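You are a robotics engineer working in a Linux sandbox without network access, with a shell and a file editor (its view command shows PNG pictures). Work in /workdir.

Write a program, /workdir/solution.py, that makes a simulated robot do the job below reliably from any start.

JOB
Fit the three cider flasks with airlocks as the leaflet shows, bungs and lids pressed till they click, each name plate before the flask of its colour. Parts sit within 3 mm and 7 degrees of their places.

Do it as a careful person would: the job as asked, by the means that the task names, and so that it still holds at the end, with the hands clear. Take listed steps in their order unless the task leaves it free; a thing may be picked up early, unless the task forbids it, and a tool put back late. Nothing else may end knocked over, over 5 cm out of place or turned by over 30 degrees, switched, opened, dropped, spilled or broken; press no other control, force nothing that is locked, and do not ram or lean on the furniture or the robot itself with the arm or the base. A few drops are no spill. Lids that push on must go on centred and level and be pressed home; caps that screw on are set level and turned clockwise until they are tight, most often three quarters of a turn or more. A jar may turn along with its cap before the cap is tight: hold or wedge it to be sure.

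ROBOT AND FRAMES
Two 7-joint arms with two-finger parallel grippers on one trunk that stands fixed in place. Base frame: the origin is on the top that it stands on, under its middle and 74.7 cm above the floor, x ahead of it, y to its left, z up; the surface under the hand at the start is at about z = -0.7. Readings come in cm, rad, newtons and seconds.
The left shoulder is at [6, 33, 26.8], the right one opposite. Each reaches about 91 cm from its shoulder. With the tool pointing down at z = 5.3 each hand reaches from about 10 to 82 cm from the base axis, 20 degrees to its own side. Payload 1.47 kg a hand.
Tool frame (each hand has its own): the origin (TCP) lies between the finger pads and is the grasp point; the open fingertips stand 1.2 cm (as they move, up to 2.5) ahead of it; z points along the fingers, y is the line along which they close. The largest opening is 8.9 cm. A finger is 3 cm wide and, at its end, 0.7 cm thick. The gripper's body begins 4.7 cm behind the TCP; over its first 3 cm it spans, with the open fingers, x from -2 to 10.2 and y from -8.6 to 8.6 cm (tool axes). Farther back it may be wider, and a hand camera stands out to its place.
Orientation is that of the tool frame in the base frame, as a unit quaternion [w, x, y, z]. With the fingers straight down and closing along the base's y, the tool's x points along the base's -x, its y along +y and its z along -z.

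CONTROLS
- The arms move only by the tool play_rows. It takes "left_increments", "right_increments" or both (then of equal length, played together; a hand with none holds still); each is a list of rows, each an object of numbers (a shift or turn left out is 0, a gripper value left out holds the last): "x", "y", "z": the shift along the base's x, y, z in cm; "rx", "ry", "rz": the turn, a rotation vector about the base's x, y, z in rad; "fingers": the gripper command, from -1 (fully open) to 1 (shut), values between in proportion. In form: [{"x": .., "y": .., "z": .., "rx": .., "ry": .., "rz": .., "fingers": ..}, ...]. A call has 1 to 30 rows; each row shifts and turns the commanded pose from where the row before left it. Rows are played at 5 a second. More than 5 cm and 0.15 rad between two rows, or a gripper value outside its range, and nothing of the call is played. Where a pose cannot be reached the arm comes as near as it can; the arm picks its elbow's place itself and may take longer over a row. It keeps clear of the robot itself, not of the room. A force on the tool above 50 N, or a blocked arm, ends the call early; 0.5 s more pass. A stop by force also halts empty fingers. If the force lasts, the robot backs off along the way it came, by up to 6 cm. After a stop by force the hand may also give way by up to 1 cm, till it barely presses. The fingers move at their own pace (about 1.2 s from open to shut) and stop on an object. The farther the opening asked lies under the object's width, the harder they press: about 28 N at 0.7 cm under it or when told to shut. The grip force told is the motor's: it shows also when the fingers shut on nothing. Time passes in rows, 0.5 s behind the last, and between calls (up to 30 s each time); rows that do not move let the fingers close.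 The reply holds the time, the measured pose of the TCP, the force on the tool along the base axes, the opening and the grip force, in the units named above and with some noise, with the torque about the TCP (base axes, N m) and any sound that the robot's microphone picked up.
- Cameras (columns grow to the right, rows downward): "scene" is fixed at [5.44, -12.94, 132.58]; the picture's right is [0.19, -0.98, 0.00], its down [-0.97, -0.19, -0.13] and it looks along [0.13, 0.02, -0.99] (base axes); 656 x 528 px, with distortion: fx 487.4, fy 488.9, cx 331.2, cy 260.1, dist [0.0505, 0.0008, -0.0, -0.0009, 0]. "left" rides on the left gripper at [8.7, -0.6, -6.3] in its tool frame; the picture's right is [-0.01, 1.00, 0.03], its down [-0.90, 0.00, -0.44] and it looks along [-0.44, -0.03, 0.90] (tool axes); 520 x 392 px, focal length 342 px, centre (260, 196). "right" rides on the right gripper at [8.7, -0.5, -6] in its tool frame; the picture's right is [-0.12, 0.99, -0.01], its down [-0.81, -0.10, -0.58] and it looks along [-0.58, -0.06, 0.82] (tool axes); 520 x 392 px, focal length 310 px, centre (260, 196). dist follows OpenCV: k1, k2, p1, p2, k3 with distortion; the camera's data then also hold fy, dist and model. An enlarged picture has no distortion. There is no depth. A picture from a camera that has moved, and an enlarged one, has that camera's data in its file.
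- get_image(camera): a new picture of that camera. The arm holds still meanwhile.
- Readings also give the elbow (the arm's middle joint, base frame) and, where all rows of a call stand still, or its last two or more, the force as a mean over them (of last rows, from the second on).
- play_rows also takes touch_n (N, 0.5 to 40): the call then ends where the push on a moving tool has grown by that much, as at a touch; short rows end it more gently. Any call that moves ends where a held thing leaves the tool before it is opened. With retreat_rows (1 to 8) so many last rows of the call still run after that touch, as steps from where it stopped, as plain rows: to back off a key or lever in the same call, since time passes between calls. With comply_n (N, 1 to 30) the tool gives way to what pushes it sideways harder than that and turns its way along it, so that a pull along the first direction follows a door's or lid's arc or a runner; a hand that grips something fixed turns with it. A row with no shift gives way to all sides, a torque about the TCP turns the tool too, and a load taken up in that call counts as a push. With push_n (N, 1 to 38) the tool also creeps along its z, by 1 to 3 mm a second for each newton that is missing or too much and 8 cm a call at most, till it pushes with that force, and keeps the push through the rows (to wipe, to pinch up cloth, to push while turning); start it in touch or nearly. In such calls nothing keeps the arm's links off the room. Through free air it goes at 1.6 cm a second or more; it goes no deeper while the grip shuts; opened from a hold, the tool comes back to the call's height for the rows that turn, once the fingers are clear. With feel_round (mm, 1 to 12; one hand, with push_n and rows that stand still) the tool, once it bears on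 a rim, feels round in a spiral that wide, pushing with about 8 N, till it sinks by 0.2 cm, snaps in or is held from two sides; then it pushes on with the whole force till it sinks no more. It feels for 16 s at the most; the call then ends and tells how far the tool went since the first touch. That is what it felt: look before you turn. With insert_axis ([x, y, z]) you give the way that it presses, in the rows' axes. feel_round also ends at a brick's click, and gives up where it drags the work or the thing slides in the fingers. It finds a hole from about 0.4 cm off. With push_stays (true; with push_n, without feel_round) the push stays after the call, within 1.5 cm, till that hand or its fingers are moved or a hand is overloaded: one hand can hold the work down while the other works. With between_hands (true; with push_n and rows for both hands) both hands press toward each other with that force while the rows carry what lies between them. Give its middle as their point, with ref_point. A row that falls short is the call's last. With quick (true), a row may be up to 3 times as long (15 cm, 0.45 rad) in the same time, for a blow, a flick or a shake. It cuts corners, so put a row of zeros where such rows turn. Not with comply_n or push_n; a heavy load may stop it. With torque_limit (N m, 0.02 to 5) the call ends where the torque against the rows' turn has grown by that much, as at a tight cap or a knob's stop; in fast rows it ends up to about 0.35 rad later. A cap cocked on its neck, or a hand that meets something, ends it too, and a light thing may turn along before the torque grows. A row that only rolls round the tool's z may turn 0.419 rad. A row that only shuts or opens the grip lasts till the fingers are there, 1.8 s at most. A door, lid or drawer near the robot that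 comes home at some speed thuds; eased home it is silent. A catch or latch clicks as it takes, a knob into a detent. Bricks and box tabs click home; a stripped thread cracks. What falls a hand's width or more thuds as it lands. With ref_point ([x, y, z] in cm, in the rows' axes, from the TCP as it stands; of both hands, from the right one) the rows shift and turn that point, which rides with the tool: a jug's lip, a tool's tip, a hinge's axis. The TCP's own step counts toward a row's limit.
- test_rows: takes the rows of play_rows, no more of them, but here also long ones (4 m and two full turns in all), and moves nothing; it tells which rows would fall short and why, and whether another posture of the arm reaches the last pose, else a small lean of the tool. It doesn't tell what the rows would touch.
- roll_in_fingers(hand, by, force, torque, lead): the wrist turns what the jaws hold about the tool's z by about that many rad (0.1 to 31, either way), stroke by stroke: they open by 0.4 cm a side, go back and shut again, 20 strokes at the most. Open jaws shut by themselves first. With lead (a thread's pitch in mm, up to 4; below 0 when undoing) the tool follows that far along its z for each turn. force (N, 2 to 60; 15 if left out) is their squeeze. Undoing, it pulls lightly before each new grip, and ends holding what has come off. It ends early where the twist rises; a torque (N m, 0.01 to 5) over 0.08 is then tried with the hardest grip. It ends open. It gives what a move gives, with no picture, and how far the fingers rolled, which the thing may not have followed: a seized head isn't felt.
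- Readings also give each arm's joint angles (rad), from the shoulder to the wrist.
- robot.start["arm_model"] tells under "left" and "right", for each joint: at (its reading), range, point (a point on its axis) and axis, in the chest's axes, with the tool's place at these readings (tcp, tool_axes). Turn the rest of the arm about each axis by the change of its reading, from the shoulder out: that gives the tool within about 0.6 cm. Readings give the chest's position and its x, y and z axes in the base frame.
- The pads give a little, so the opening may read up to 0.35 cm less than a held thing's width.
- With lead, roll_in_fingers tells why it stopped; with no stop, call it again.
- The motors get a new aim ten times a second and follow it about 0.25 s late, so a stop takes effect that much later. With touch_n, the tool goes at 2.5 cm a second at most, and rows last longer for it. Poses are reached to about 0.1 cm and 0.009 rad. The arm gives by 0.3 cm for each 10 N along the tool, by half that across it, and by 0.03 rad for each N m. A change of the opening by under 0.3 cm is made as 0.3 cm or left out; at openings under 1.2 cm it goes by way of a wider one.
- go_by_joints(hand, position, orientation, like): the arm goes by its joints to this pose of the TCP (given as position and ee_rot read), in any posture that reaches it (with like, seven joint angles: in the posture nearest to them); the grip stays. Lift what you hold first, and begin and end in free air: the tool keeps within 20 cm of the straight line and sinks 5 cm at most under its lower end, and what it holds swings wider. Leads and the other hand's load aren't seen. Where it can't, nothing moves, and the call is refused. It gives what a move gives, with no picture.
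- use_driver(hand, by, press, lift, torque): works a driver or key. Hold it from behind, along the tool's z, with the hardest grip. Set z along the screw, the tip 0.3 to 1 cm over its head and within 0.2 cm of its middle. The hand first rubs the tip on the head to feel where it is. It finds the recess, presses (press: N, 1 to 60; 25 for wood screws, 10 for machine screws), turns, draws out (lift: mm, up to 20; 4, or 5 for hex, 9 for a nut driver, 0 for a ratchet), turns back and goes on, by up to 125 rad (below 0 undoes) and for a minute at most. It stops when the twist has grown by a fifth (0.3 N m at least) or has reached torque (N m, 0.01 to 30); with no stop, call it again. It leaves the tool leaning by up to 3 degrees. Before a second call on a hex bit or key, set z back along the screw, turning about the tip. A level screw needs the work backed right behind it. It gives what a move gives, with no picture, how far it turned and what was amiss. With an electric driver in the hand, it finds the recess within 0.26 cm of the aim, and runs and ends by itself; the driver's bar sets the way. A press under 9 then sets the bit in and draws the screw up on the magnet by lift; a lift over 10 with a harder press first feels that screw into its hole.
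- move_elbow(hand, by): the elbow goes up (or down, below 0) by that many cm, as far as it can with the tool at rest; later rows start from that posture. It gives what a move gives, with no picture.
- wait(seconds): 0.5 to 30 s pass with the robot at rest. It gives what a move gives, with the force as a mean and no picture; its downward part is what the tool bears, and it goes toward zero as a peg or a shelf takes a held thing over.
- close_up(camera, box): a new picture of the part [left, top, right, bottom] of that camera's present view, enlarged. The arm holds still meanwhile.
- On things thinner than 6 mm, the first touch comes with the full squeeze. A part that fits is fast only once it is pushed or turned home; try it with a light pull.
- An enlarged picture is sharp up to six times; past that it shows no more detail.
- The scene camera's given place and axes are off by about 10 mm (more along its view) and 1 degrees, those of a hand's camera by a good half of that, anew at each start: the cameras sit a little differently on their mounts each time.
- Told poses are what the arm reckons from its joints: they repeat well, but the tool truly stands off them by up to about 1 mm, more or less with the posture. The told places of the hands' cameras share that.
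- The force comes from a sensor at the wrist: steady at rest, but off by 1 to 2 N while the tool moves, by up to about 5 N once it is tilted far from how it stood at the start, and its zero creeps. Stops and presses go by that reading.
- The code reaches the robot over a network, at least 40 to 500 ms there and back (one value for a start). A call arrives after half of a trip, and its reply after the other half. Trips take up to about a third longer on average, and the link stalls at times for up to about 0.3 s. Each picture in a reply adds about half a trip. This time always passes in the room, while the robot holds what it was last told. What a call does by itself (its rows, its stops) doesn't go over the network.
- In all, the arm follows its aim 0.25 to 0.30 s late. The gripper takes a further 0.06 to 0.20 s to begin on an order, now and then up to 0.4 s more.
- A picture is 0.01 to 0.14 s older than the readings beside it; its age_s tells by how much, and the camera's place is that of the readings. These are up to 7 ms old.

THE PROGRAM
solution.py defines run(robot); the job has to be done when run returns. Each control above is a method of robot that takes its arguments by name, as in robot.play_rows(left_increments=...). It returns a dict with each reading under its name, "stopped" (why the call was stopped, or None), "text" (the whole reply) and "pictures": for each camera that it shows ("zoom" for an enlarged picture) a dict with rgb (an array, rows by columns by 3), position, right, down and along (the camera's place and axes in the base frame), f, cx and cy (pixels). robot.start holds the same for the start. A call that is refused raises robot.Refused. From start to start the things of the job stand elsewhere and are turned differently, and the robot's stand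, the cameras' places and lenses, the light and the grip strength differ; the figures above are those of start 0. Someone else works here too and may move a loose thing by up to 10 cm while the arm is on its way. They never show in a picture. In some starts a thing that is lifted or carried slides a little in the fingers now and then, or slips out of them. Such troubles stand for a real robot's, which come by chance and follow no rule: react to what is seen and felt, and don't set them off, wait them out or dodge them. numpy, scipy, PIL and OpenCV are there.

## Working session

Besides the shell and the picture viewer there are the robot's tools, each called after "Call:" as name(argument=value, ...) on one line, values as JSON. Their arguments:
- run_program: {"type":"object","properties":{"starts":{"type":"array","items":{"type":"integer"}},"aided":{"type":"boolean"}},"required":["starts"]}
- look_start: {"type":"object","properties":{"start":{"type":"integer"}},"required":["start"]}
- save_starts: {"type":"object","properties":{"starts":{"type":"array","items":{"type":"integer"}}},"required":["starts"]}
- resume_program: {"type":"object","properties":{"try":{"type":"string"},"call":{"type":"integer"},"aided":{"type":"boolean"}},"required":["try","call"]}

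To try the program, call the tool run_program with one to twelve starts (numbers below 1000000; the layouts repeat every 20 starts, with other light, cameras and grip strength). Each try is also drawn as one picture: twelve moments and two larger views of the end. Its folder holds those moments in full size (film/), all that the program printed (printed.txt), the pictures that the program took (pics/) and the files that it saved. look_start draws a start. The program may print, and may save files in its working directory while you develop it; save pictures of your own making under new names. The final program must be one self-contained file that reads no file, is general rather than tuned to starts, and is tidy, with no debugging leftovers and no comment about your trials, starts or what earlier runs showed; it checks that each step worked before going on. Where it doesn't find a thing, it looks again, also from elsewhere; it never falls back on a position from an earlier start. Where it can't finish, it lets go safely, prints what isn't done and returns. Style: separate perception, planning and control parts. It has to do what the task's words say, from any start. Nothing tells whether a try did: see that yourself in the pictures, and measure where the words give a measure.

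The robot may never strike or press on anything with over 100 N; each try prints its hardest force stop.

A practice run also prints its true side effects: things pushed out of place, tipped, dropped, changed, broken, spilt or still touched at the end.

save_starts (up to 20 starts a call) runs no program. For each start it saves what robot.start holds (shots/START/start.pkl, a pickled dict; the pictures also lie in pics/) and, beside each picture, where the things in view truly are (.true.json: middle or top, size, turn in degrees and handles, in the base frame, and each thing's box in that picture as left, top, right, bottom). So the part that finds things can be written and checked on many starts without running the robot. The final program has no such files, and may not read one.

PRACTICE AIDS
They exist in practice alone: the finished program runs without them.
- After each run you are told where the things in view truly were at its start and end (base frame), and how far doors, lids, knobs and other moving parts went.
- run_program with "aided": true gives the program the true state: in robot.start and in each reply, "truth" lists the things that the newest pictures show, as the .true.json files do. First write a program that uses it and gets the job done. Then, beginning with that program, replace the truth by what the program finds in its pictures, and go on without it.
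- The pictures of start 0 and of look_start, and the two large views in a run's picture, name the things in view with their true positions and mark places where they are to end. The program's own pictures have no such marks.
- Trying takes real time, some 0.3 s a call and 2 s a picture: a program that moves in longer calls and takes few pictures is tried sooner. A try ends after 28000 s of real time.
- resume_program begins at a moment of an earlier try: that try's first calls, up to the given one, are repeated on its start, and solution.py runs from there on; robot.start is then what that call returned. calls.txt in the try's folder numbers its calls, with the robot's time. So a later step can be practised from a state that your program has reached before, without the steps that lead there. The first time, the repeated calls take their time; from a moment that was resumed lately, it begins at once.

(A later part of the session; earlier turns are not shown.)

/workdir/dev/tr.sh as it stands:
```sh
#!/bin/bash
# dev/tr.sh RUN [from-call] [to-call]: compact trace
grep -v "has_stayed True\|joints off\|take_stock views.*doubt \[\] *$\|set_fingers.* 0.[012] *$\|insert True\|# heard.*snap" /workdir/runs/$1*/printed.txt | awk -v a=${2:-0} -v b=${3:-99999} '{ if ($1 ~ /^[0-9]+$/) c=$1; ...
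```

```bash
cd /workdir; cat src/40_control.py
```

```text
# ======================================================================================
# Control: the arms and their cameras
# ======================================================================================

TOUCH = 4.0  # the least force that is told from the sensor's noise
LEAST_STIFFNESS = 10.0  # of an outstretched arm, in N for each cm


class Setback(Exception):
    """A step did not work out; what comes next depends on what is then seen."""


class Refusal(Setback):
    """The robot has not begun a move."""


class Driver:
    """Moves one arm at a time, and keeps the other one out of its way."""

    def __init__(self, robot, world):
        self.robot, self.world = robot, world
        self.arms = [Arm(side, robot.start) for side in ("left", "right")]
        self.clicks = 0

    def other(self, arm):
        return self.arms[arm is self.arms[0]]

    def space(self, arm, opening, **details):
        return working_space(self.world, self.arms, arm, opening, **details)

    def call(self, control, **arguments):
        """Runs a control that moves, and takes in its readings."""
        try:
            reply = getattr(self.robot, control)(**arguments)
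        except self.robot.Refused as refusal:
            raise Refusal(f"{control} was refused: {refusal}") from refusal
        self.clicks += any(sound in str(reply.get("heard")) for sound in ("snap", "click"))
        for arm in self.arms:
            arm.read(reply)
        for arm in self.arms:
            if arm.load and not arm.is_gripping:  # the grip also slackens for a moment when a part slides
                arm.read(self.robot.wait(seconds=1.0))
            if arm.load and not arm.is_gripping:
                lost, arm.load = replace(arm.load, pose=arm.tool @ arm.load.pose), None
                self.world.lose(lost)
                raise Setback(f"the {lost.shape.name} has left the fingers")
        return reply

    def look(self, arm):
        picture = self.robot.get_image(camera=arm.side)["pictures"][arm.side]
        other = self.other(arm)
        return View(picture, arm, np.vstack([MAST, arm.link_spheres(arm.posture), other.spheres(other.posture)]))

    def play(self, arm, rows, **options):
        for first in range(0, len(rows), 30):
            reply = self.call("play_rows", **{f"{arm.side}_increments": rows[first:first + 30]}, **options)
            if reply["stopped"]:
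                break
        return reply

    def set_fingers(self, arm, opening):
        self.play(arm, [{"fingers": float(np.clip(1 - 2 * opening / FULL_OPENING, -1, 1))}] * 2)

    def move(self, arm, goal, stride=3.0, **options):
        """Takes the tool straight to a pose. Returns whether nothing stopped it."""
        poses = [arm.tool, *straight_line(arm.tool, goal, stride)]
        steps = [np.concatenate(difference(*pair)).tolist() for pair in itertools.pairwise(poses)]
        rows = [dict(zip(("x", "y", "z", "rx", "ry", "rz"), step)) for step in steps]
        return not self.play(arm, rows, **options)["stopped"]

    def ease(self, arm, goal):
        """The same slowly and as exactly as it goes, with a second move that makes up for the first one's error."""
        return all(self.move(arm, goal, 0.4, touch_n=TOUCH) for _ in range(2))

    def arrive(self, arm, goal, gently=False, play=0.25):
        """Takes the tool through free air to a pose, and makes sure that it gets there."""
        for _ in range(3):
            unhindered = self.move(arm, goal, 0.5, touch_n=TOUCH) if gently else self.move(arm, goal)
            shift, turn = difference(arm.tool, goal)
            if length(shift) < play and length(turn) < 0.12 * play:
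                return
            if not unhindered:
                break
        raise Setback(f"the {arm.side} hand is held up {length(shift):.1f} cm from its aim")

    def reach(self, arm, goal, gently=False):
        """The same on the way down to a part or a place, noting the way back."""
        arm.way_back.append(arm.tool)
        self.arrive(arm, goal, gently)

    def back_out(self, arm, keep=0):
        """Retraces the way by which the hand has come down, but for its first so many legs."""
        for goal in arm.way_back[keep:][::-1]:
            self.arrive(arm, goal, play=0.8)
            arm.way_back.pop()

    def sink(self, arm, goal, force):
        """Goes straight down past the level of a pose until a force is met. Returns how far above it the tool ends.

        If the force is not met, what the arm has not followed of the move is taken back.
        """
        aim = at_level(arm.tool, goal[2, 3] - 0.4 - force / LEAST_STIFFNESS)
        if self.move(arm, aim, 0.25, touch_n=force):
            self.play(arm, [{"z": (arm.tool[2, 3] - aim[2, 3]).item() / 3}] * 3)
        return arm.tool[2, 3] - goal[2, 3]

    def swing(self, arm, posture):
        tool = arm.tool_at(posture)
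        x, y, z, w = Rotation.from_matrix(tool[:3, :3]).as_quat().tolist()
        reply = self.call("go_by_joints", hand=arm.side, position=tool[:3, 3].tolist(),
                          orientation=[w, x, y, z], like=posture.tolist())
        if reply["stopped"]:
            raise Setback(reply["stopped"])

    def travel(self, arm, posture):
        """Takes an arm to a posture by its joints, at cruise level."""
        self.back_out(arm)
        other = self.other(arm)
        space = Space(self.world, arm, other.spheres(other.posture), arm.opening, arm.load)
        for choice in range(3):
            for route in itertools.islice(space.routes(arm.posture, posture), choice, choice + 1):
                with suppress(Refusal):
                    for stop in route:
                        self.swing(arm, stop)
                    return
        arm.shunned.append(posture)
        raise Setback(f"the {arm.side} arm has no free way")

    def park(self, arm):
        if arm.way_back or np.abs(arm.posture - arm.parking).max() > 0.3:
            self.travel(arm, arm.parking)

    def bring(self, arm, posture):
        self.park(self.other(arm))
        self.travel(arm, posture)

    def enter(self, visit):
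        self.bring(visit.arm, visit.entry_posture)
        self.reach(visit.arm, visit.look)


# ======================================================================================
# Control: looking round
# ======================================================================================

# Whence the rack is looked at: the bearing in its frame, the angle from the vertical, and the picture's top.
RACK_SIGHTS = np.radians([(0, 35, 90), (90, 40, 90), (180, 35, 90), (-90, 15, 0)])
MOST_LOOKS = 16  # in one search


class Scout:
    """Takes the pictures from which the world is known."""

    def __init__(self, driver):
        self.driver, self.world, self.arms = driver, driver.world, driver.arms
        self.losses_searched = 0

    def look_at(self, target, direction, distance, upward=np.zeros(3), arms=None):
        """A list with a view of a target by the handiest arm; it is empty if no arm can take one."""
        for arm in arms or sorted(self.arms, key=lambda arm: abs(length((target - arm.shoulder)[:2]) - 35)):
            for posture in self.driver.space(arm, arm.opening).viewpoints(target, direction, distance, upward)[:9:8]:
                with suppress(Setback):
                    self.driver.bring(arm, posture)
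                    return [self.driver.look(arm)]
        return []

    def locate_rack(self):
        """Looks out from high up until the rack is found. Returns the views."""
        headings, views = {arm: min(arm.heading, 25) for arm in self.arms}, []
        for turn, pitch in ((0, -12), (35, -12), (0, -30), (0, 10), (70, -12)):
            for arm in sorted(self.arms, key=lambda arm: -arm.tool[2, 3]):
                with suppress(Setback):
                    self.driver.bring(arm, lookout(arm, headings[arm] + turn, pitch))
                    arm.parking = arm.parking if turn else arm.posture
                    views.append(self.driver.look(arm))
            self.world.rack = views and find_rack(views, self.arms, self.world.fixtures)
            if self.world.rack:
                return views
        raise Setback("the rack is not to be seen")

    def study_rack(self, views, swerve):
        """Adds views from all round the rack, and calibrates the cameras on it."""
        rack = self.world.rack
        for arm in sorted(self.arms, key=lambda arm: -length(arm.shoulder - rack.middle)):
            for bearing, slant, top in RACK_SIGHTS:
                direction = np.cos(slant) * Z + np.sin(slant) * level_direction(bearing + swerve)
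                direction, upward = np.array([direction, level_direction(top)]) @ rack.pose[:3, :3].T
                views += self.look_at(rack.middle, direction, 46, upward, [arm])
        self.world.rack = calibrate(rack, views, self.world.screens())

    def feel_bench(self, views):
        """Finds the height of the bench by touch, and makes the cameras agree with it."""
        driver, world, opening, height = self.driver, self.world, 2.0, 1.2
        for visit in itertools.islice(bench_visits(world, self.arms, opening, height), 3):
            with suppress(Setback):
                driver.set_fingers(visit.arm, opening)
                driver.enter(visit)
                driver.reach(visit.arm, visit.goal, gently=True)
                error = driver.sink(visit.arm, shifted(-height * Z) @ visit.goal, 1.5 * TOUCH)
                driver.back_out(visit.arm)
                if abs(error) < 0.7:
                    for thing in [world.rack, *world.loose]:
                        thing.pose = shifted(error * Z) @ thing.pose
                    world.rack = calibrate(world.rack, views, world.screens(), rise=0.0)
                    return

    def survey(self):
        """Finds the rack and all that lies about. Returns the kind of name plate for each flask."""
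        world = self.world
        world.fixtures = [Thing(ARM_FOOT, shifted(arm.shoulder * (1, 1, 0))) for arm in self.arms]
        world.fixtures.append(Thing(MAST_FOOT, np.eye(4)))
        views = self.locate_rack()
        world.fixtures.append(Thing(WALL, world.rack.pose))
        for arm in self.arms:
            arm.parking = parking(world, arm)
        for swerve in (0.0, 0.6, -0.6):
            self.study_rack(views, swerve)
            if plates := match_plates(views, world):
                self.search(list(views), FURNITURE)
                self.feel_bench(views)
                return plates
        raise Setback("the colours of the flasks can't be told apart")

    def search(self, views, furniture=()):
        """Looks over the bench until all parts, and any furniture asked for, are found or no place is left.

        It begins with two looks at each place where something has lately gone missing.
        """
        def looks_at(place, radius=6):
            return sum(length(place - spot) < radius for spot in tried)

        world, tried = self.world, []
        losses, self.losses_searched = world.losses[self.losses_searched:], len(world.losses)
        for count in range(MOST_LOOKS + 1):
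            targets = [loss for loss in losses if looks_at(loss, 12) < 2]
            if not targets or count == MOST_LOOKS:
                doubtful = take_stock(world, views) if views else []
                world.admit([thing for thing in doubtful if thing.shape in KINDS and looks_at(thing.middle) > 2])
                wants_parts = any(map(world.missing, KINDS))
                unsure = [thing.middle for thing in doubtful
                          if world.missing(thing.shape) and looks_at(thing.middle) <= 2 * (thing.shape in KINDS)]
                unseen = least_seen(views, world, 2.5 if wants_parts else 1.0, tried, losses)
                targets = unsure + unseen if count % 3 < 2 else unseen + unsure
                if count == MOST_LOOKS or not (targets and any(map(world.missing, [*KINDS, *furniture]))):
                    break
            tried.append(targets[0])
            away = unit((targets[0] - world.rack.middle) * (1, 1, 0))
            views += self.look_at(targets[0], Z + 0.2 * away + 0.3 * level_direction(2.4 * count), 46)
        world.admit(doubtful)


# ======================================================================================
# Control: moving the parts
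# ======================================================================================

SEATING_PLAY = 0.35  # how far above its place a part may seem to stop and still be in it
SEEN_PLAY = 0.5  # and how far from it it may seem to the camera
CENTRE_PLAY = 0.22  # the same for a part that nothing centres
SEEN_TILT = 0.12
HELD_PRESS = 28.0  # with more than this, a part slides in the fingers
BEFORE_SLOT = 0.8  # how far in front of its slot a plate is stood to be gripped anew


class Fitter:
    """Carries out one transfer."""

    def __init__(self, driver, transfer):
        self.driver, self.world, self.transfer = driver, driver.world, transfer
        self.arm, self.kind, self.width = transfer.pick.arm, transfer.part.shape, transfer.grasp.width
        self.origin = transfer.pick

    def part_at(self, visit):
        """The part as it stands when the hand is at the goal of a visit."""
        return replace(self.transfer.part, pose=visit.goal @ inverse(self.transfer.grasp.pose))

    def has_room(self, visit, play):
        space = self.driver.space(self.arm, (self.width, self.width + play), ignore=[self.transfer.part])
        return space.hand_room(np.array([visit.above, visit.goal])).min() > -HAND_MARGIN

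    def look_at_part(self, expected):
        """Returns the part's pose as it is seen now, provided that it is near the expected one."""
        part = self.transfer.part
        follow_up(self.world, self.driver.look(self.arm), part)
        seen = replace(part, pose=nearest_spin(part, expected))
        is_gone = part not in self.world.loose or length(seen.corners - expected.corners).max() > 1.2
        if is_gone or seen.pose[:3, 2] @ expected.pose[:3, 2] < 0.97:
            raise Setback(f"the {self.kind.name} does not lie as it was seen")
        return seen.pose

    def take(self):
        """Comes down on the part, with a last look just before the fingers pass it, and grips it."""
        driver, arm, part = self.driver, self.arm, self.transfer.part
        driver.back_out(arm)
        driver.set_fingers(arm, self.width + PICK_PLAY)
        driver.enter(self.origin)
        planned = self.part_at(self.origin)
        pose = self.look_at_part(planned)
        self.origin = self.origin.moved(pose @ inverse(planned.pose))
        if not self.has_room(self.origin, PICK_PLAY):
            raise Setback(f"the fingers have no room beside the {self.kind.name}")
        poses = np.array(straight_line(self.origin.look, self.origin.above, 0.5))
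        driver.reach(arm, poses[part.distance(carried(poses, fingertip(arm.opening) * Z)) > 0.8][-1], gently=True)
        if not has_stayed(part, driver.look(arm), self.world):
            self.world.lose(part)
            raise Setback(f"the {self.kind.name} has been moved")
        driver.arrive(arm, self.origin.above, gently=True)
        driver.reach(arm, self.origin.goal, gently=True)
        self.world.loose.remove(part)
        self.grip(replace(part, pose=pose))

    def grip(self, part):
        """Closes the fingers on a part, which centres it between them."""
        driver, arm = self.driver, self.arm
        driver.set_fingers(arm, self.width - self.kind.squeeze)
        if not (arm.is_gripping and -0.8 < arm.opening - self.width < 0.45):
            self.world.lose(part)
            driver.set_fingers(arm, self.width + PICK_PLAY)
            raise Setback(f"the fingers have not closed on the {self.kind.name}")
        in_hand = inverse(arm.tool) @ part.pose
        arm.load = replace(part, pose=shifted(-replace(part, pose=in_hand).middle * Y) @ in_hand)

    def corrected(self, planned, view, held, at_rack):
        """A visit, corrected by where a view shows the held part and, if it goes there, the rack."""
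        self.arm.load = replace(held, pose=inverse(view.tool) @ held.pose)
        offset = rack_offset(view, self.world, held) if at_rack else np.eye(4)
        goal = offset @ self.part_at(planned).pose @ inverse(self.arm.load.pose)
        visit = planned.moved(goal @ inverse(planned.goal))
        visit.above = shifted(planned.above[:3, 3] - planned.goal[:3, 3]) @ goal
        if at_rack and not self.has_room(visit, PLACE_PLAY):
            raise Setback(f"the {self.kind.name} sits too far askew in the fingers")
        return visit

    def line_up(self, planned, at_rack):
        """Brings the held part over its place, as the camera sees both. Returns the corrected visit."""
        driver, arm = self.driver, self.arm
        driver.reach(arm, planned.above, gently=not at_rack)
        for _ in range(3):
            view = driver.look(arm)
            held = find_held(replace(arm.load, pose=view.tool @ arm.load.pose), view)
            visit = self.corrected(planned, view, held, at_rack)
            shift, turn = difference(arm.tool, visit.above)
            driver.move(arm, visit.above, 1.0)
            if length(shift) < 0.4 and length(turn) < 0.05:
                break
        return visit

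    def square_up(self, planned):
        """Stands a plate that is held by its faces on the board and grips it anew. Returns the corrected visit.

        The camera sees it edge-on, and can't tell how it has swung on the way.
        """
        driver, arm, seat = self.driver, self.arm, self.transfer.seat
        stand = planned.moved(shifted(self.kind.depth * seat.scale * Z - BEFORE_SLOT * seat.pose[:3, 1]))
        driver.reach(arm, stand.above)
        arm.way_back.append(arm.tool)
        driver.sink(arm, stand.goal, TOUCH)
        self.let_go()
        driver.move(arm, stand.goal, 1.0)
        self.grip(self.part_at(stand))
        view = driver.look(arm)
        return self.corrected(planned, view, find_standing(self.part_at(stand), view, self.world), at_rack=True)

    def let_go(self):
        self.arm.load = None
        self.driver.set_fingers(self.arm, max(self.width, self.arm.opening) + PLACE_PLAY)

    def set_down(self, planned):
        """Rests the part on the bench, or in the place from which it was taken."""
        driver, arm = self.driver, self.arm
        driver.enter(planned)
        visit = self.line_up(planned, at_rack=False)
        arm.way_back.append(arm.tool)
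        for _ in range(3):
            if driver.sink(arm, visit.goal, TOUCH) < SEATING_PLAY:
                break
        self.let_go()
        self.world.loose.append(self.part_at(planned))

    def lower(self, goal):
        """Lowers the held part, harder if it catches on a rim. Returns how far above its place it stops."""
        driver, arm = self.driver, self.arm
        driver.ease(arm, shifted((self.kind.depth + 0.4) * Z) @ goal)
        height = driver.sink(arm, goal, TOUCH)
        return height if height < SEATING_PLAY else driver.sink(arm, goal, 2 * TOUCH)

    def insert(self, planned):
        """Puts the held part into its place, feeling round for it if need be. Returns whether it is in."""
        driver, arm, kind = self.driver, self.arm, self.kind
        goal = self.line_up(planned, at_rack=True).goal
        arm.way_back.append(arm.tool)
        if kind.let_go:
            return driver.ease(arm, goal)
        height = self.lower(goal)
        if not SEATING_PLAY < height < kind.depth + SEATING_PLAY:
            return height < SEATING_PLAY
        driver.play(arm, [{}] * 10, push_n=min(kind.press + 2, HELD_PRESS), feel_round=5, insert_axis=[0, 0, -1])
        return arm.tool[2, 3] - goal[2, 3] < max(SEATING_PLAY, 0.4 * kind.depth)

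    def insert_edge_on(self, planned):
        """The same for a plate that is held by its faces, which is tried at several places along its slot.

        If it stops half way in, it has swung in the fingers.
        """
        driver, arm, seat = self.driver, self.arm, self.transfer.seat
        visit, depth = self.square_up(planned), self.kind.depth * seat.scale
        for along in (0.0, 0.3, -0.3, 0.6, -0.6):
            goal = shifted(along * seat.pose[:3, 0]) @ visit.goal
            over = shifted((depth + 0.7) * Z) @ goal
            driver.move(arm, at_level(arm.tool, over[2, 3]))
            arm.way_back[-1] = shifted(Z) @ over
            driver.move(arm, over, 0.5)
            height = self.lower(goal)
            if height < depth - 0.25:
                break
        return height < SEATING_PLAY

    def press_home(self):
        """Presses on the part's closed top with the fingertips."""
        driver, arm, part = self.driver, self.arm, self.transfer.seat
        opening, tool = 1.5, arm.tool
        corner = -PAD_WIDTH / 2 * np.clip(tool[2, 0] / 0.2, -1, 1)
        tip = carried(tool, (corner, 0, fingertip(opening)))
        tip[2] = Thing(finger_shape(opening), tool).corners[:, 2].min()
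        touching = shifted(part.to_world(self.kind.height * Z) - tip) @ tool
        driver.arrive(arm, at_level(tool, touching[2, 3] + 1.2))
        arm.way_back[2:] = [arm.tool]
        driver.set_fingers(arm, opening)
        if arm.is_gripping:
            self.let_go()
            raise Setback(f"the {self.kind.name} stands too high to be pressed")
        driver.arrive(arm, shifted(1.2 * Z) @ touching)
        arm.way_back.append(arm.tool)
        driver.sink(arm, touching, self.kind.press)

    def check_seated(self):
        """Looks whether the part is in its seat; if not, it counts as loose or lost again."""
        seat = self.transfer.seat
        self.driver.back_out(self.arm, keep=1)
        found = find_seated(seat, self.driver.look(self.arm), self.world)
        if not found:
            self.world.lose(seat)
            raise Setback(f"the {self.kind.name} is not where it was left")
        is_off = length(found.middle - seat.middle) > (SEEN_PLAY if self.kind.press else CENTRE_PLAY)
        if self.kind.clicks or is_off or found.pose[2, 2] < np.cos(SEEN_TILT):
            self.world.loose.append(found)
            raise Setback(f"the {self.kind.name} is not home")

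    def seat(self):
        """Puts the part into its seat, and makes sure that it is home: by its click if it has one."""
        def has_clicked():
            return self.kind.clicks and driver.clicks > clicks

        driver, arm, place = self.driver, self.arm, self.transfer.place
        driver.enter(place)
        clicks = driver.clicks
        insert = self.insert_edge_on if self.width < EDGE_ON_WIDTH else self.insert
        for _ in range(3):
            driver.back_out(arm, keep=1)
            if insert(place) or has_clicked():
                break
        else:
            raise Setback(f"the {self.kind.name} does not go into its place")
        if self.kind.press and not has_clicked():
            driver.sink(arm, arm.tool, min(self.kind.press, HELD_PRESS))
        self.let_go()
        if self.kind.clicks and not has_clicked():
            with suppress(Setback):
                self.press_home()
        if not has_clicked():
            self.check_seated()


# ======================================================================================
# Control: the job
# ======================================================================================

FLASK_ORDER = (1, 0, 2)  # the middle flask is the hardest to get at once the others are fitted
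ATTEMPTS = 6


class Job:
    """Works through the leaflet's steps."""

    def __init__(self, robot):
        self.world = World()
        self.driver = Driver(robot, self.world)
        self.scout = Scout(self.driver)

    def attempt(self, kind, flask):
        """Makes one transfer towards filling a seat. Returns False if there is none to be made."""
        world, driver = self.world, self.driver
        if len(world.losses) > self.scout.losses_searched or not world.parts(kind):
            self.scout.search([])
        transfer = next_transfer(world, driver.arms, world.seat(kind, flask))
        if not transfer:
            for part in world.parts(kind):  # they may have been mistaken, and are looked for anew
                world.lose(part)
            return False
        fitter = Fitter(driver, transfer)
        try:
            fitter.take()
            if transfer.seat:
                fitter.seat()
                world.fitted[kind, flask] = transfer.seat
                fitter.arm.shunned.clear()
            else:
                fitter.set_down(transfer.place)
            driver.back_out(fitter.arm)
        except Setback as setback:
            print(f"Setback: {setback}.")
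            fitter.arm.shunned.append(fitter.arm.posture)
            self.recover(fitter)
        return True

    def recover(self, fitter):
        """Puts back what is still held, and lifts the hand clear."""
        for _ in range(3):
            with suppress(Setback):
                if fitter.arm.load:
                    fitter.set_down(fitter.origin)
                self.driver.back_out(fitter.arm)
                return
        raise Setback(f"the {fitter.arm.side} hand can't be got clear")

    def fill(self, kind, flask):
        for _ in range(ATTEMPTS):
            if (kind, flask) in self.world.fitted or not self.attempt(kind, flask):
                break

    def work(self):
        """Goes round the flasks twice in each step, as a seat may be easier to fill once other parts are gone."""
        plates = self.scout.survey()
        for flask in 2 * FLASK_ORDER:
            self.fill(plates[flask], flask)
        for step, kind in enumerate(AIRLOCK):
            for flask in 2 * FLASK_ORDER:
                if step == 0 or (AIRLOCK[step - 1], flask) in self.world.fitted:
                    self.fill(kind, flask)

    def withdraw(self):
        for arm in self.driver.arms:
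            with suppress(Setback):
                self.driver.park(arm)

    def report(self):
        undone = []
        for flask, where in enumerate(("left", "middle", "right")):
            for name, kinds in [("name plate", PLATES)] + [(kind.name, [kind]) for kind in AIRLOCK]:
                if not any((kind, flask) in self.world.fitted for kind in kinds):
                    undone.append(f"the {name} of the {where} flask")
        print("Not done: " + ", ".join(undone) + "." if undone else "All three flasks are fitted.")


def run(robot):
    job = Job(robot)
    try:
        job.work()
    except Setback as setback:
        print(f"Giving up: {setback}.")
    job.withdraw()
    job.report()
```

```bash
cd /workdir; cat src/00_head.py src/10_models.py src/15_robot.py
```

```text
"""Fits three cider flasks with their name plates and airlocks.

The file has five parts: geometry, models of the things and of the robot, perception,
planning and control. Lengths are in cm, angles in rad, forces in N, and poses are
4 x 4 matrices in the base frame unless said otherwise.
"""
import itertools
from contextlib import suppress
from dataclasses import dataclass, field, replace
from functools import cache, cached_property

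import cv2
import numpy as np
from scipy.spatial.transform import Rotation

# ======================================================================================
# Geometry
# ======================================================================================

X, Y, Z = np.eye(3)
inverse = np.linalg.inv


def length(vectors):
    return np.sqrt(np.einsum("...i,...i", vectors, vectors))


def unit(vectors):
    return vectors / np.maximum(length(vectors), 1e-9)[..., None]


def wrapped(angles):
    return (angles + np.pi) % (2 * np.pi) - np.pi


def full_circle(count):
    return np.arange(count) * 2 * np.pi / count


def level_direction(angles):
    return np.stack([np.cos(angles), np.sin(angles), np.zeros_like(angles)], axis=-1)


def shifted(offset):
    """The translation by an offset, or by each of many."""
    offset = np.asarray(offset, float)
    pose = np.tile(np.eye(4), offset.shape[:-1] + (1, 1))
    pose[..., :3, 3] = offset
    return pose


def turned(axis, angle=1.0):
    """The rotation about an axis by an angle, or by each of many."""
    vector = np.asarray(axis, float) * np.asarray(angle, float)[..., None]
    pose = np.tile(np.eye(4), vector.shape[:-1] + (1, 1))
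    if vector.size:
        matrices = Rotation.from_rotvec(vector.reshape(-1, 3)).as_matrix()
        pose[..., :3, :3] = matrices.reshape(vector.shape + (3,))
    return pose


def from_axes(axes, position):
    """The pose whose x, y and z axes are given."""
    return shifted(position) @ turned(Rotation.from_matrix(np.transpose(axes)).as_rotvec())


def carried(pose, points):
    """Points given in the frame of a pose, or of each of many, seen from outside it."""
    points = np.asarray(points, float)
    offset = pose[..., :3, 3] if points.ndim == 1 else pose[..., None, :3, 3]
    return points @ np.swapaxes(pose[..., :3, :3], -1, -2) + offset


def difference(start, goal):
    """The shift and the rotation vector that lead from one pose to another."""
    turn = Rotation.from_matrix(goal[:3, :3] @ start[:3, :3].T).as_rotvec()
    return goal[:3, 3] - start[:3, 3], turn


def nudged(pose, shift, turn):
    """A pose shifted, and turned about its own origin."""
    origin = pose[:3, 3]
    return shifted(origin + shift) @ turned(turn) @ shifted(-origin) @ pose


def at_level(pose, level):
    """A pose raised or lowered to a height."""
    return shifted((level - pose[2, 3]) * Z) @ pose


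def straight_line(start, goal, stride, swing=0.1):
    """Evenly spaced poses from just after start up to goal."""
    shift, turn = difference(start, goal)
    count = int(np.ceil(max(length(shift) / stride, length(turn) / swing, 1e-6)))
    shares = np.arange(1, count + 1)[:, None] / count
    return list(nudged(start, shares * shift, shares * turn))


# ======================================================================================
# Models: the things of the job, at their nominal size
# ======================================================================================


def line(start, end, spacing=1.0):
    """Samples of a straight edge, each a point and a tangent."""
    start, end = np.asarray(start, float), np.asarray(end, float)
    count = int(np.clip(round(length(end - start) / spacing), 1, 24))
    points = start + (np.arange(count)[:, None] + 0.5) / count * (end - start)
    return np.hstack([points, np.tile(unit(end - start), (count, 1))])


def circle(diameter, z, x=0.0, y=0.0, spacing=0.4):
    angles = full_circle(int(np.clip(round(np.pi * diameter / spacing), 8, 36)))
    points = level_direction(angles) * diameter / 2 + (x, y, z)
    return np.hstack([points, level_direction(angles + np.pi / 2)])


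def rectangle(xs, ys, z, spacing=1.0):
    corners = [(xs[i], ys[j], z) for i, j in ((0, 0), (1, 0), (1, 1), (0, 1), (0, 0))]
    return np.vstack([line(a, b, spacing) for a, b in zip(corners, corners[1:])])


def carried_edges(pose, edges):
    return np.hstack([carried(pose, edges[:, :3]), edges[:, 3:] @ pose[:3, :3].T])


def covered_aside(body, eye, edges, gaps):
    """For each gap and edge, whether the eye sees the body at that distance on both sides of the edge."""
    rays = edges[:, :3] - eye
    aside = np.multiply.outer(np.outer(gaps, (-1, 1)), unit(np.cross(edges[:, 3:], rays)))
    probes = eye + 5 * (rays + aside).reshape(-1, 3)
    return body.hides(eye, probes, 0.0).reshape(len(gaps), 2, -1).all(axis=1)


@dataclass(eq=False)
class Solid:
    """A box, or a drum along its own z; its outline is sampled if it has a spacing."""

    frame: np.ndarray
    half: np.ndarray
    is_round: bool
    spacing: float

    @cached_property
    def inward(self):
        return inverse(self.frame)

    @cached_property
    def corners(self):
        if self.is_round:
            ring = level_direction(full_circle(16))
            signs = np.vstack([ring - Z, ring + Z])
        else:
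            signs = np.array(list(itertools.product((-1, 1), repeat=3)))
        return carried(self.frame, signs * self.half)

    @cached_property
    def creases(self):
        x, y, z = self.half
        if self.is_round:
            return [circle(2 * x, level, spacing=self.spacing) for level in (-z, z)]
        faces = [rectangle((-x, x), (-y, y), level, self.spacing) for level in (-z, z)]
        return faces + [line((a, b, -z), (a, b, z), self.spacing) for a in (-x, x) for b in (-y, y)]

    def outline(self, eye):
        """The creases, and for a drum the two flanks, that bound the solid as an eye sees it."""
        edges = list(self.creases)
        if self.is_round:
            x, y, _ = carried(self.inward, eye)
            radius, _, z = self.half
            aside = np.arccos(radius / max(np.hypot(x, y), radius))
            for foot in radius * level_direction(np.arctan2(y, x) + np.array([-aside, aside])):
                edges.append(line(foot - z * Z, foot + z * Z, self.spacing))
        edges = carried_edges(self.frame, np.vstack(edges))
        return edges[~covered_aside(self, eye, edges, [0.005])[0]]

    def distance(self, points):
        local = carried(self.inward, points)
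        beyond = np.abs(local) - self.half
        if self.is_round:
            beyond = beyond[:, 1:]
            beyond[:, 0] = length(local[:, :2]) - self.half[0]
        return length(np.maximum(beyond, 0)) + np.minimum(beyond.max(axis=1), 0)

    def hides(self, eye, points, grown):
        """Whether the solid, grown by a margin, lies between an eye and each point."""
        eye = carried(self.inward, eye)
        rays = carried(self.inward, points) - eye + 1e-9
        half = self.half + grown
        first, second = (-half - eye) / rays, (half - eye) / rays
        enter, leave = np.minimum(first, second), np.maximum(first, second)
        if self.is_round:
            square = length(rays[:, :2]) ** 2
            nearest = -(rays[:, :2] @ eye[:2]) / square
            chord = nearest ** 2 - (eye[:2] @ eye[:2] - half[0] ** 2) / square
            chord = np.sign(chord) * np.sqrt(np.abs(chord))
            enter[:, 0], leave[:, 0] = nearest - chord, nearest + chord
        return np.maximum(enter.max(axis=1), 0) < np.minimum(leave.min(axis=1), 1)


def box(xs, ys, zs, spacing=0.0, frame=np.eye(4)):
    limits = np.array([xs, ys, zs], float)
    return Solid(frame @ shifted(limits.mean(axis=1)), np.ptp(limits, axis=1) / 2, False, spacing)


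def drum(diameter, zs, x=0.0, y=0.0, spacing=0.0):
    half = np.array([diameter, diameter, zs[1] - zs[0]]) / 2
    return Solid(shifted((x, y, np.mean(zs))), half, True, spacing)


def around(middle, size):
    return middle - size / 2, middle + size / 2


@dataclass(eq=False)
class Shape:
    """A union of solids with marks, which are further edges on its surface."""

    name: str
    solids: list
    marks: list = field(default_factory=list)

    @cached_property
    def corners(self):
        return np.vstack([solid.corners for solid in self.solids])

    @cached_property
    def middle(self):
        return (self.corners.min(axis=0) + self.corners.max(axis=0)) / 2

    @cached_property
    def radius(self):
        return length(self.corners - self.middle).max()

    def carried(self, frame):
        """The shape moved, or stretched, by a matrix."""
        return Shape(self.name, [replace(solid, frame=frame @ solid.frame) for solid in self.solids],
                     [carried_edges(frame, mark) for mark in self.marks])

    def hides(self, eye, points, grown):
        return np.any([solid.hides(eye, points, grown) for solid in self.solids], axis=0)

    def edges(self, eye, gap):
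        """The outlines and marks that an eye sees, but for those that run less than a gap inside the silhouette."""
        edges = np.vstack([solid.outline(eye) for solid in self.solids if solid.spacing] + self.marks)
        edges = edges[~self.hides(eye, edges[:, :3], -0.01)]
        inside, well_inside = covered_aside(self, eye, edges, [0.005, gap])
        return edges[~inside | well_inside]


@dataclass(eq=False)
class Thing:
    """A shape at a pose and a size."""

    shape: Shape
    pose: np.ndarray
    scale: float = 1.0

    @property
    def middle(self):
        return self.to_world(self.shape.middle)

    @property
    def radius(self):
        return self.shape.radius * self.scale

    @property
    def corners(self):
        return self.to_world(self.shape.corners)

    def to_world(self, points):
        return carried(self.pose, np.multiply(points, self.scale))

    def to_local(self, points):
        return (points - self.pose[:3, 3]) @ self.pose[:3, :3] / self.scale

    def distance(self, points):
        local = self.to_local(points)
        return self.scale * np.min([solid.distance(local) for solid in self.shape.solids], axis=0)

    def hides(self, eye, points, grown=0.0):
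        return self.shape.hides(self.to_local(eye), self.to_local(points), grown)

    def edges(self, eye, gap=0.3):
        edges = self.shape.edges(self.to_local(eye), gap)
        return self.to_world(edges[:, :3]), edges[:, 3:] @ self.pose[:3, :3].T


# The rack's origin is on the table under its middle; y points to its back.
FLASK_XS = (-12.5, 0.0, 12.5)
FLASK_Y = 2.85
FLASK_WIDTH = 10.2
SLOT_Y = -6.98
BOARD_TOP = 1.6
YOKE_TOP = 15.1
NECK_TOP = 17.7
LABEL_HEIGHT = 5.0

RACK = Shape(
    "rack",
    [box(around(0, 40.0), around(0, 17.5), (0, BOARD_TOP), 1.2),
     box(around(0, 40.0), around(FLASK_Y, 6.0), (14.25, YOKE_TOP), 1.0)]
    + [drum(1.3, (BOARD_TOP, 15.6), x, FLASK_Y) for x in (-19.0, 19.0)]
    + [drum(width, zs, x, FLASK_Y) for x in FLASK_XS for width, zs in (
        (FLASK_WIDTH, (BOARD_TOP, 10.0)), (9.2, (10.0, 11.5)), (7.2, (11.5, 13.0)), (4.3, (13.0, NECK_TOP)))]
    + [box(around(x, 2.3), around(y, 2.3), (0, 0.3)) for x in (-21.15, 21.15) for y in (-2.75, 4.15)],
    [rectangle(around(x, 4.9), around(SLOT_Y, 0.9), BOARD_TOP, 0.4) for x in FLASK_XS]
    + [circle(4.3, NECK_TOP, x, FLASK_Y, 1.0) for x in FLASK_XS])

BLOCK_SLOTS = (-7.8, 0.0, 7.8)
BLOCK_FLOOR = 0.6
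BLOCK = Shape("slotted block", [box(around(0, 21.88), around(0, 5.2), (0, 1.62), 1.0)])
REST = Shape("airlock rest", [box(around(0, 18.87), around(0, 5.63), (0, 2.8), 1.0)],
             [circle(1.2, 2.8, x) for x in (-6.6, 0.0, 6.6)])
LEAFLET = Shape("leaflet", [box(around(0, 43.0), (0, 0.2), (0, 31.1), 2.0, turned(X, -0.507)),
                            box(around(0, 40.0), (8.0, 19.7), (0, 13.0)),
                            box(around(0, 40.0), (14.0, 17.0), (0, 24.0))])

# The rack is screwed to a bench that stands against a wall; both have their origin under the rack's middle.
BENCH = Shape("bench", [box(around(0, 140.0), (-38.2, 49.8), (-0.1, 0), 3.0)])
WALL = Shape("wall", [box(around(0, 600), (48.8, 150), (-100, 200))])


@dataclass
class Grip:
    """A place where the fingers can hold a part."""

    width: float
    low: float  # how near to the part's foot the fingers reach
    cost: float = 0.0
    spin: float = 0.0  # from the part's y to the line along which they close
    aside: float = 0.0  # how far they stop short of its middle


@dataclass(eq=False, kw_only=True)
class Kind(Shape):
    """A kind of part. Its origin is in the middle of its foot."""

    tint: tuple  # redness, yellowness and brightness against the table, as logarithms of ratios
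    tint_spread: tuple
    seat: tuple  # y and z of its place in the rack
    depth: float  # how far it goes into, or over, what takes it
    grips: list
    squeeze: float  # how far the fingers are told to close beyond its width
    press: float  # the force with which it is pressed home
    tilts: tuple  # at which it can lie once it has fallen over, in degrees; it is laid down at the first
    is_round: bool = True
    clicks: bool = False
    let_go: float = 0.0  # how far above its place the fingers have to leave it

    @cached_property
    def height(self):
        """The height of its broad part."""
        return self.corners[length(self.corners[:, :2]) > 1, 2].max()


PLATES = [Kind(f"{colour} name plate",
               [box(around(0, 4.81), around(0, 0.83), (0.27, 4.6), 0.3),
                box(around(0, 4.47), around(0, 0.5), (0, 0.27), 0.3)],
               tint=tint, tint_spread=(0.17, 0.2, 0.6), seat=(SLOT_Y, 0.5), depth=1.1,
               grips=[Grip(0.8, 2.4), Grip(0.8, 2.4, 0.15, aside=1.4), Grip(4.81, 2.9, 0.2, spin=np.pi / 2)],
               squeeze=1.2, press=8, tilts=(90,), is_round=False)
          for colour, tint in (("red", (0.9, 0.17, -0.3)), ("yellow", (0.18, 0.95, 0.0)),
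                               ("green", (-0.38, 0.48, -0.3)))]
NAME_HEIGHT = 2.85  # a plate bears its name on both faces
BUNG = Kind("bung",
            [drum(4.1, (1.46, 2.9), spacing=0.35), drum(3.82, (2.9, 3.03), spacing=0.35),
             drum(2.93, (0.55, 1.46), spacing=0.35), drum(2.7, (0, 0.55), spacing=0.35)],
            [circle(1.42, 3.03), circle(1.42, 0.0), circle(3.82, 3.03, spacing=0.7)],
            tint=(0.73, 0.5, -0.2), tint_spread=(0.17, 0.2, 0.6),
            seat=(FLASK_Y, 16.26), depth=1.45, grips=[Grip(4.05, 1.85)],
            squeeze=1.5, press=40, tilts=(90, 65, 180), clicks=True)
CUP = Kind("cup",
           [drum(4.2, (2.86, 7.42), spacing=0.35), drum(0.92, (0, 2.86), spacing=0.35), drum(1.0, (7.42, 7.84))],
           [circle(3.69, 7.42), circle(0.67, 7.84)],
           tint=(0.01, 0.06, -0.3), tint_spread=(0.07, 0.09, 1.1),
           seat=(FLASK_Y, 16.66), depth=2.6, grips=[Grip(4.15, 4.3), Grip(4.15, 5.8, 0.6)],
           squeeze=0.8, press=12, tilts=(90, 164))
BELL = Kind("bell", [drum(2.485, (0, 3.39), spacing=0.25), drum(2.18, (3.39, 3.6))],
            [circle(1.9, 0.0), circle(2.18, 3.6, spacing=0.2)],
            tint=(-0.38, -0.43, -0.3), tint_spread=(0.17, 0.2, 0.6),
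            seat=(FLASK_Y, 21.16), depth=3.3, grips=[Grip(2.47, 2.5), Grip(2.47, 3.15, 0.25)],
            squeeze=0.7, press=0, tilts=(90, 180), let_go=0.7)
LID = Kind("lid",
           [drum(4.84, (0, 1.24), spacing=0.4), drum(3.97, (1.24, 2.34), spacing=0.4), drum(3.67, (2.34, 2.49))],
           [circle(4.4, 0.0), circle(3.67, 2.49)],
           tint=(0.07, 0.08, -1.1), tint_spread=(0.09, 0.11, 0.4),
           seat=(FLASK_Y, 23.28), depth=0.8, grips=[Grip(4.3, 1.4), Grip(4.9, 0.3, 0.5)],
           squeeze=1.5, press=40, tilts=(107, 180), clicks=True)
AIRLOCK = [BUNG, CUP, BELL, LID]
KINDS = PLATES + AIRLOCK
FURNITURE = [LEAFLET, BLOCK, REST]


# ======================================================================================
# Models: the robot
# ======================================================================================

FULL_OPENING = 8.88
PAD_WIDTH = 3.1
PAD_GIVE = 0.19  # how much less than the width of a held part the opening reads
EDGE_ON_WIDTH = 1.5  # of a held part that is thinner than this, the camera sees only an edge


def beads(start, end, radius, count):
    """A row of spheres, each a centre and a radius."""
    return np.column_stack([np.linspace(start, end, count), np.full(count, radius)])


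# The links of the right arm, pointing straight up, from its shoulder; each with the joint before it.
# The left arm is its mirror image.
LINKS = (
    (0, beads((0, 0, -8), (0, 0, -4), 5.2, 2)),
    (0, beads((0, 0, 0), (0, 0, 0), 6.2, 1)),
    (0, beads((0, 3.5, -3.5), (0, 3.5, -3.5), 5.0, 1)),
    (1, beads((0, 6.5, 0), (0, 7.5, 9), 5.0, 3)),
    (1, beads((0, 4.5, 12), (0, 0, 18), 5.0, 3)),
    (2, beads((0.5, 0, 23), (5.25, 1, 29.3), 4.9, 3)),
    (3, beads((5.25, -3, 29.3), (5.25, -7, 29.3), 4.9, 2)),
    (3, beads((1, -7, 32), (-2.5, -2, 41), 4.9, 3)),
    (4, beads((-2.5, 0, 45), (-2.5, 0, 49), 4.5, 2)),
    (4, beads((-2.5, -4, 54), (-2.5, -6, 63.5), 4.0, 3)),
    (5, beads((-2.5, -2, 63.5), (-2.5, 1, 63.5), 4.4, 2)),
    (5, beads((-10.1, 0, 62), (-10.1, 0, 71), 4.4, 4)),
)
MAST = np.vstack([beads((-2, 0, 14), (-14, 0, 72), 3.0, 16), beads((-14, 0, 80), (-14, 0, 80), 8.5, 1)])
MAST_FOOT = Shape("foot of the mast", [drum(11.2, (-1, 4.0)), drum(9.0, (4.0, 9.0)),
                                       box((-16.0, 7.5), around(0, 5.6), (8.2, 11.4))])
ARM_FOOT = Shape("foot of an arm", [box((-9.6, 8.3), around(0, 13.4), (-1, 0)), drum(12.6, (0, 1.6)),
                                    drum(9.8, (1.6, 17.0)), box((-11.0, 0), around(0, 5.0), (0, 8.0))])
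# The robot lets no hand come nearer to the foot of an arm than this.
ARM_GUARD = Shape("guard", [drum(13.5, (-1, 10.5), x=1.9), drum(14.8, (-1, 19.0))])


def finger_swing(opening):
    """The angle of the parallel links that carry a finger."""
    return np.arcsin((opening / 2 - 0.9) / 5.5)


def fingertip(opening):
    """How far the fingertips stand ahead of the TCP."""
    return 5.5 * np.cos(finger_swing(opening)) - 3.0


def finger_shape(opening):
    """The two fingers in the tool frame."""
    half, tip = opening / 2, fingertip(opening)
    solids = []
    for side in (-1, 1):
        solids.append(box(around(0, PAD_WIDTH), (side * half, side * (half + 0.7)), (tip - 4.6, tip)))
        solids.append(box(around(0, 1.8), (side * (half + 0.1), side * (half + 1.35)), (tip - 5.4, tip - 0.9)))
    return Shape("fingers", solids)


def hand_spheres(opening, mount):
    """Spheres that cover the gripper and its camera, in the tool frame."""
    half, tip, swing = opening / 2, fingertip(opening), finger_swing(opening) + 0.5
    knuckle = np.array([0, 3.5 + 4.7 * np.sin(swing), 4.7 * np.cos(swing) - 9.1])
    side = np.vstack(
        [beads((x, half + 0.35, tip - 0.35), (x, half + 0.35, tip - 4.2), 0.37, 5) for x in (-1.2, 1.2)]
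        + [beads((0, half + 0.35, tip - 0.35), (0, half + 0.35, tip - 0.35), 0.37, 1),
           beads((0, half + 0.7, tip - 1.5), (0, half + 0.7, tip - 3.5), 0.7, 3),
           beads((0, half + 1.1, tip - 4.6), (0, half + 2.6, tip - 6.1), 0.9, 2),
           beads(knuckle, (0, 3.5, -9.1), 0.8, 4),
           beads((0, 2.6, -7.2), (0, 2.6, -9.5), 2.6, 2)])
    lens = carried(mount, (0, 0, -2.3))
    return np.vstack([side, side * (1, -1, 1, 1),
                      beads((0, 0, -7.0), (0, 0, -7.0), 2.5, 1),
                      beads((0, 0, -11.5), (0, 0, -17), 4.2, 3),
                      beads((-3.7, 0, -9.5), (-3.7, 0, -10.3), 2.1, 2),
                      beads(lens, lens, 2.5, 1),
                      beads((4.5, 0, -11.7), (7.5, 0, -9.8), 0.9, 3)])


def carried_spheres(pose, spheres):
    centres = carried(pose, spheres[:, :3])
    return np.concatenate([centres, np.broadcast_to(spheres[:, 3:], centres.shape[:-1] + (1,))], axis=-1)


def camera_pose(picture):
    return from_axes([picture["right"], picture["down"], picture["along"]], picture["position"])


class Arm:
    """The kinematics of an arm, its camera's mount and its latest readings."""

    def __init__(self, side, start):
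        self.side = side
        self.read(start)
        model, chest = start["arm_model"][side], np.array(start["chest position"])
        self.lowest, self.highest = np.transpose(model["range"])
        undone, axes, pivots = np.eye(4), [], []
        for point, axis, angle in zip(model["point"], model["axis"], model["at"]):
            pivots.append(carried(undone, chest + point))
            axes.append(unit(undone[:3, :3] @ axis))
            undone = shifted(pivots[-1]) @ turned(axes[-1], -angle) @ shifted(-pivots[-1]) @ undone
        self.axes, self.pivots, self.shoulder = np.array(axes), np.array(pivots), pivots[0]
        self.senses = np.sign(self.axes.sum(axis=1))
        self.upright_tool = undone @ from_axes(model["tool_axes"], chest + model["tcp"])
        self.twists = np.zeros((7, 4, 4))
        self.twists[:, :3, :3] = np.cross(np.eye(3), self.axes[:, None])
        self.twists[:, :3, 3] = np.cross(self.pivots, self.axes)
        self.mount = inverse(self.tool) @ camera_pose(start["pictures"][side])
        self.mount_error = np.eye(4)
        self.parking = self.posture
        self.shunned = []  # postures in which a step has lately failed
        self.way_back = []  # the tool poses by which it has come down from cruise level
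        self.load = None  # the part in its fingers, in the tool frame

    def read(self, reply):
        w, x, y, z = reply[f"{self.side}_ee_rot"]
        turn = Rotation.from_quat([x, y, z, w]).as_rotvec()
        self.tool = shifted(reply[f"{self.side}_position"]) @ turned(turn)
        self.posture = np.array(reply[f"{self.side}_joint angles"])
        self.opening = float(np.clip(reply[f"{self.side}_gripper_width"], 0, FULL_OPENING))
        self.is_gripping = reply[f"{self.side}_gripper_force"] > 4 and self.opening > 0.3

    @property
    def heading(self):
        """How far inward the hand stands from straight ahead of the shoulder, in degrees."""
        x, y, _ = self.tool[:3, 3] - self.shoulder
        return np.degrees(np.arctan2(y, x)) * self.senses[0]

    def frames(self, postures):
        """How each link is displaced from where it is when the arm points straight up."""
        angles = np.asarray(postures)[..., None, None]
        frames = np.eye(4) + np.sin(angles) * self.twists + (1 - np.cos(angles)) * (self.twists @ self.twists)
        for joint in range(1, 7):
            frames[..., joint, :, :] = frames[..., joint - 1, :, :] @ frames[..., joint, :, :]
        return frames

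    def tool_at(self, postures):
        return self.frames(postures)[..., 6, :, :] @ self.upright_tool

    def link_spheres(self, postures):
        frames = self.frames(postures) @ shifted(self.shoulder)
        mirror = (1, self.senses[0], 1, 1)
        return np.concatenate([carried_spheres(frames[..., joint, :, :], row * mirror) for joint, row in LINKS], -2)

    def spheres(self, posture):
        hand = carried_spheres(self.tool_at(posture), hand_spheres(self.opening, self.mount))
        return np.vstack([self.link_spheres(posture), hand])

    def slack(self, postures):
        """How far the joint nearest to the end of its range is from it."""
        return np.minimum(postures - self.lowest, self.highest - postures).min(axis=-1)

    def follow(self, posture, poses):
        """The postures of least joint motion along tool poses, or None if one is out of reach."""
        postures = []
        for pose in poses:
            for _ in range(8):
                frames = self.frames(posture)
                tool = frames[6] @ self.upright_tool
                shift, turn = difference(tool, pose)
                error = np.concatenate([shift / 30, turn])
                if length(error) < 2e-3:
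                    break
                axes = np.einsum("jab,jb->ja", frames[:, :3, :3], self.axes)
                pivots = np.einsum("jab,jb->ja", frames[:, :3, :3], self.pivots) + frames[:, :3, 3]
                rates = np.hstack([np.cross(axes, tool[:3, 3] - pivots) / 30, axes])
                step = rates @ np.linalg.solve(rates.T @ rates + 1e-3 * np.eye(6), error)
                posture = posture + step / max(1.0, np.abs(step).max() / 0.15)
            else:
                return None
            postures.append(posture)
        return np.array(postures)

    def solve(self, poses, swivels=24):
        """Postures that reach tool poses, each with the index of its pose.

        The last joint is sampled; the other six then follow in closed form.
        """
        upper, fore = self.pivots[3] - self.shoulder, self.pivots[4] - self.pivots[3]
        hands = np.asarray(poses) @ inverse(self.upright_tool)
        x, y, _ = (carried(inverse(hands), self.shoulder) - self.pivots[6]).T
        index, swivel, wrist_side, shoulder_side = (
            grid.ravel() for grid in np.meshgrid(np.arange(len(hands)), full_circle(swivels), (-1, 1), (-1, 1)))
        q7 = swivel - np.arctan2(y, x)[index]
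        wrists = hands[index] @ shifted(self.pivots[6]) @ turned(Z, -q7) @ shifted(-self.pivots[6])
        span = carried(wrists, self.pivots[4]) - self.shoulder
        bend = (length(span) ** 2 - upper @ upper - fore @ fore) / (2 * length(upper) * length(fore))
        q4 = np.arctan2(upper[0], upper[2]) - np.arctan2(fore[0], fore[2]) + np.arccos(np.clip(bend, -1, 1))
        in_forearm = carried(turned(Y, -q4), upper) + fore
        x, y, z = np.einsum("nba,nb->an", wrists[:, :3, :3], span)
        lean = in_forearm[:, 2] / np.hypot(x, z)
        q6 = wrist_side * np.arccos(np.clip(lean, -1, 1)) - np.arctan2(x, z)
        q5 = np.arctan2(0, in_forearm[:, 0]) - np.arctan2(y, x * np.cos(q6) + z * np.sin(q6))
        rest = wrists @ turned(Y, -q6) @ turned(Z, -q5) @ turned(Y, -q4)
        q1 = np.arctan2(shoulder_side * rest[:, 1, 2], shoulder_side * rest[:, 0, 2])
        q2 = shoulder_side * np.arccos(np.clip(rest[:, 2, 2], -1, 1))
        q3 = np.arctan2(shoulder_side * rest[:, 2, 1], -shoulder_side * rest[:, 2, 0])
        postures = wrapped(np.column_stack([q1, q2, q3, q4, q5, q6, q7]) * self.senses)
        valid = (np.abs(bend) < 1) & (np.abs(lean) < 1) & (self.slack(postures) > 0)
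        return postures[valid], index[valid]
```

```bash
cd /workdir/dev; ./tr.sh 033_start117 160 185; echo; ./tr.sh 033_start117 466 482; cat lidpress.py
```

```text
 163 298 find_held moved [0.01 -0.01 0.01] 0.2deg err[0.02 -0.16 0.05]/1 
 163 298 rack_offset [-0.04 0.11 -0.05] 
 167 304 sink 4.0 -> 0.12 c1 
 # stop 168 stopped in row 10 (left hand): the force on the tool passed its limit at 50 N (the readings are from after the stop)
 168 306 sink 28.0 -> -0.56 c1 
 173 315 sink 40 -> 0.13 c1 
 173 315 press_home None c1 
 177 318 rack_offset [-0.07 0.07 -0.06] 
 177 318 find_seated [0.05 -0.13 0.47]/0 err[0.12 -0.26 0.42]/0 
Setback: the bung is not home.
 178 320 ==== left bung@[32.62 -7.76 16.92]/0 w3.9 tilt 0->0 seat True
 182 324 follow_up bung@[32.43 -7.69 16.92]/0 err[-0.07 -0.19 0.42]/0 s1.00 l0.56

 472 735 find_held moved [-0.11 0.06 0.17] 0.1deg err[-0.03 -0.08 -0.11]/0 
 472 735 rack_offset [0.06 -0.01 0.] 
 476 740 sink 4.0 -> 0.13 c5 
 477 742 sink 28.0 -> -0.07 c6 
All three flasks are fitted.
 # calls 482 pics 72 sim 749 robot wall 804 own 90
"""true shift of the bell call by call while a lid is put on"""
from off import *
for run in sys.argv[1:]:
  for d in sorted(glob.glob(f'/workdir/runs/{run}*')):
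    R=Run(d.split('/')[-1]); C=R.L['calls']
    for i,(n,k,r) in enumerate(C):
        if isinstance(r,dict) and 'snap' in str(r.get('heard')):
            h='left' if 'left_increments' in k else 'right'; p=np.array(r[h+'_position'])
            def tr(j): return {t['name'].split()[-1]:t for t in C[j][2].get('truth') or [] if length((t['centre']-p)[:2])<2.5 and t['centre'][2]>12}
            j0=max(j for j in range(i) if C[j][0]=='get_image')+1; T=tr(j0)
            if not {'bell','cup','lid'}<=set(T): continue
            f=lambda a,b:'%+.1f,%+.1f'%tuple(np.subtract(a['centre'],b['centre'])[:2])
            print(d[-12:],j0+1,'w%.2f'%(C[j0][2][h+'_gripper_width']/R.world(i).rack.scale),'lid',f(T['lid'],T['cup']),'t',T['lid']['tilt'],'yaw%3d'%((T['lid']['yaw']-T['cup']['yaw'])%360),'bell',f(T['bell'],T['cup']),'|',' '.join(f"{C[j][1].get('touch_n',C[j][1].get('push_n',''))}:{f(tr(j)['bell'],tr(j-1)['bell'])}/{(tr(j)['bell']['yaw']-tr(j-1)['bell']['yaw']):.0f}/{(tr(j)['cup']['yaw']-tr(j-1)['cup']['yaw']):.0f}" for j in range(j0+1,i+2)).replace('+0.0,+0.0','0'),'| end',f(tr(i+1)['bell'],tr(i+1)['cup']))
```

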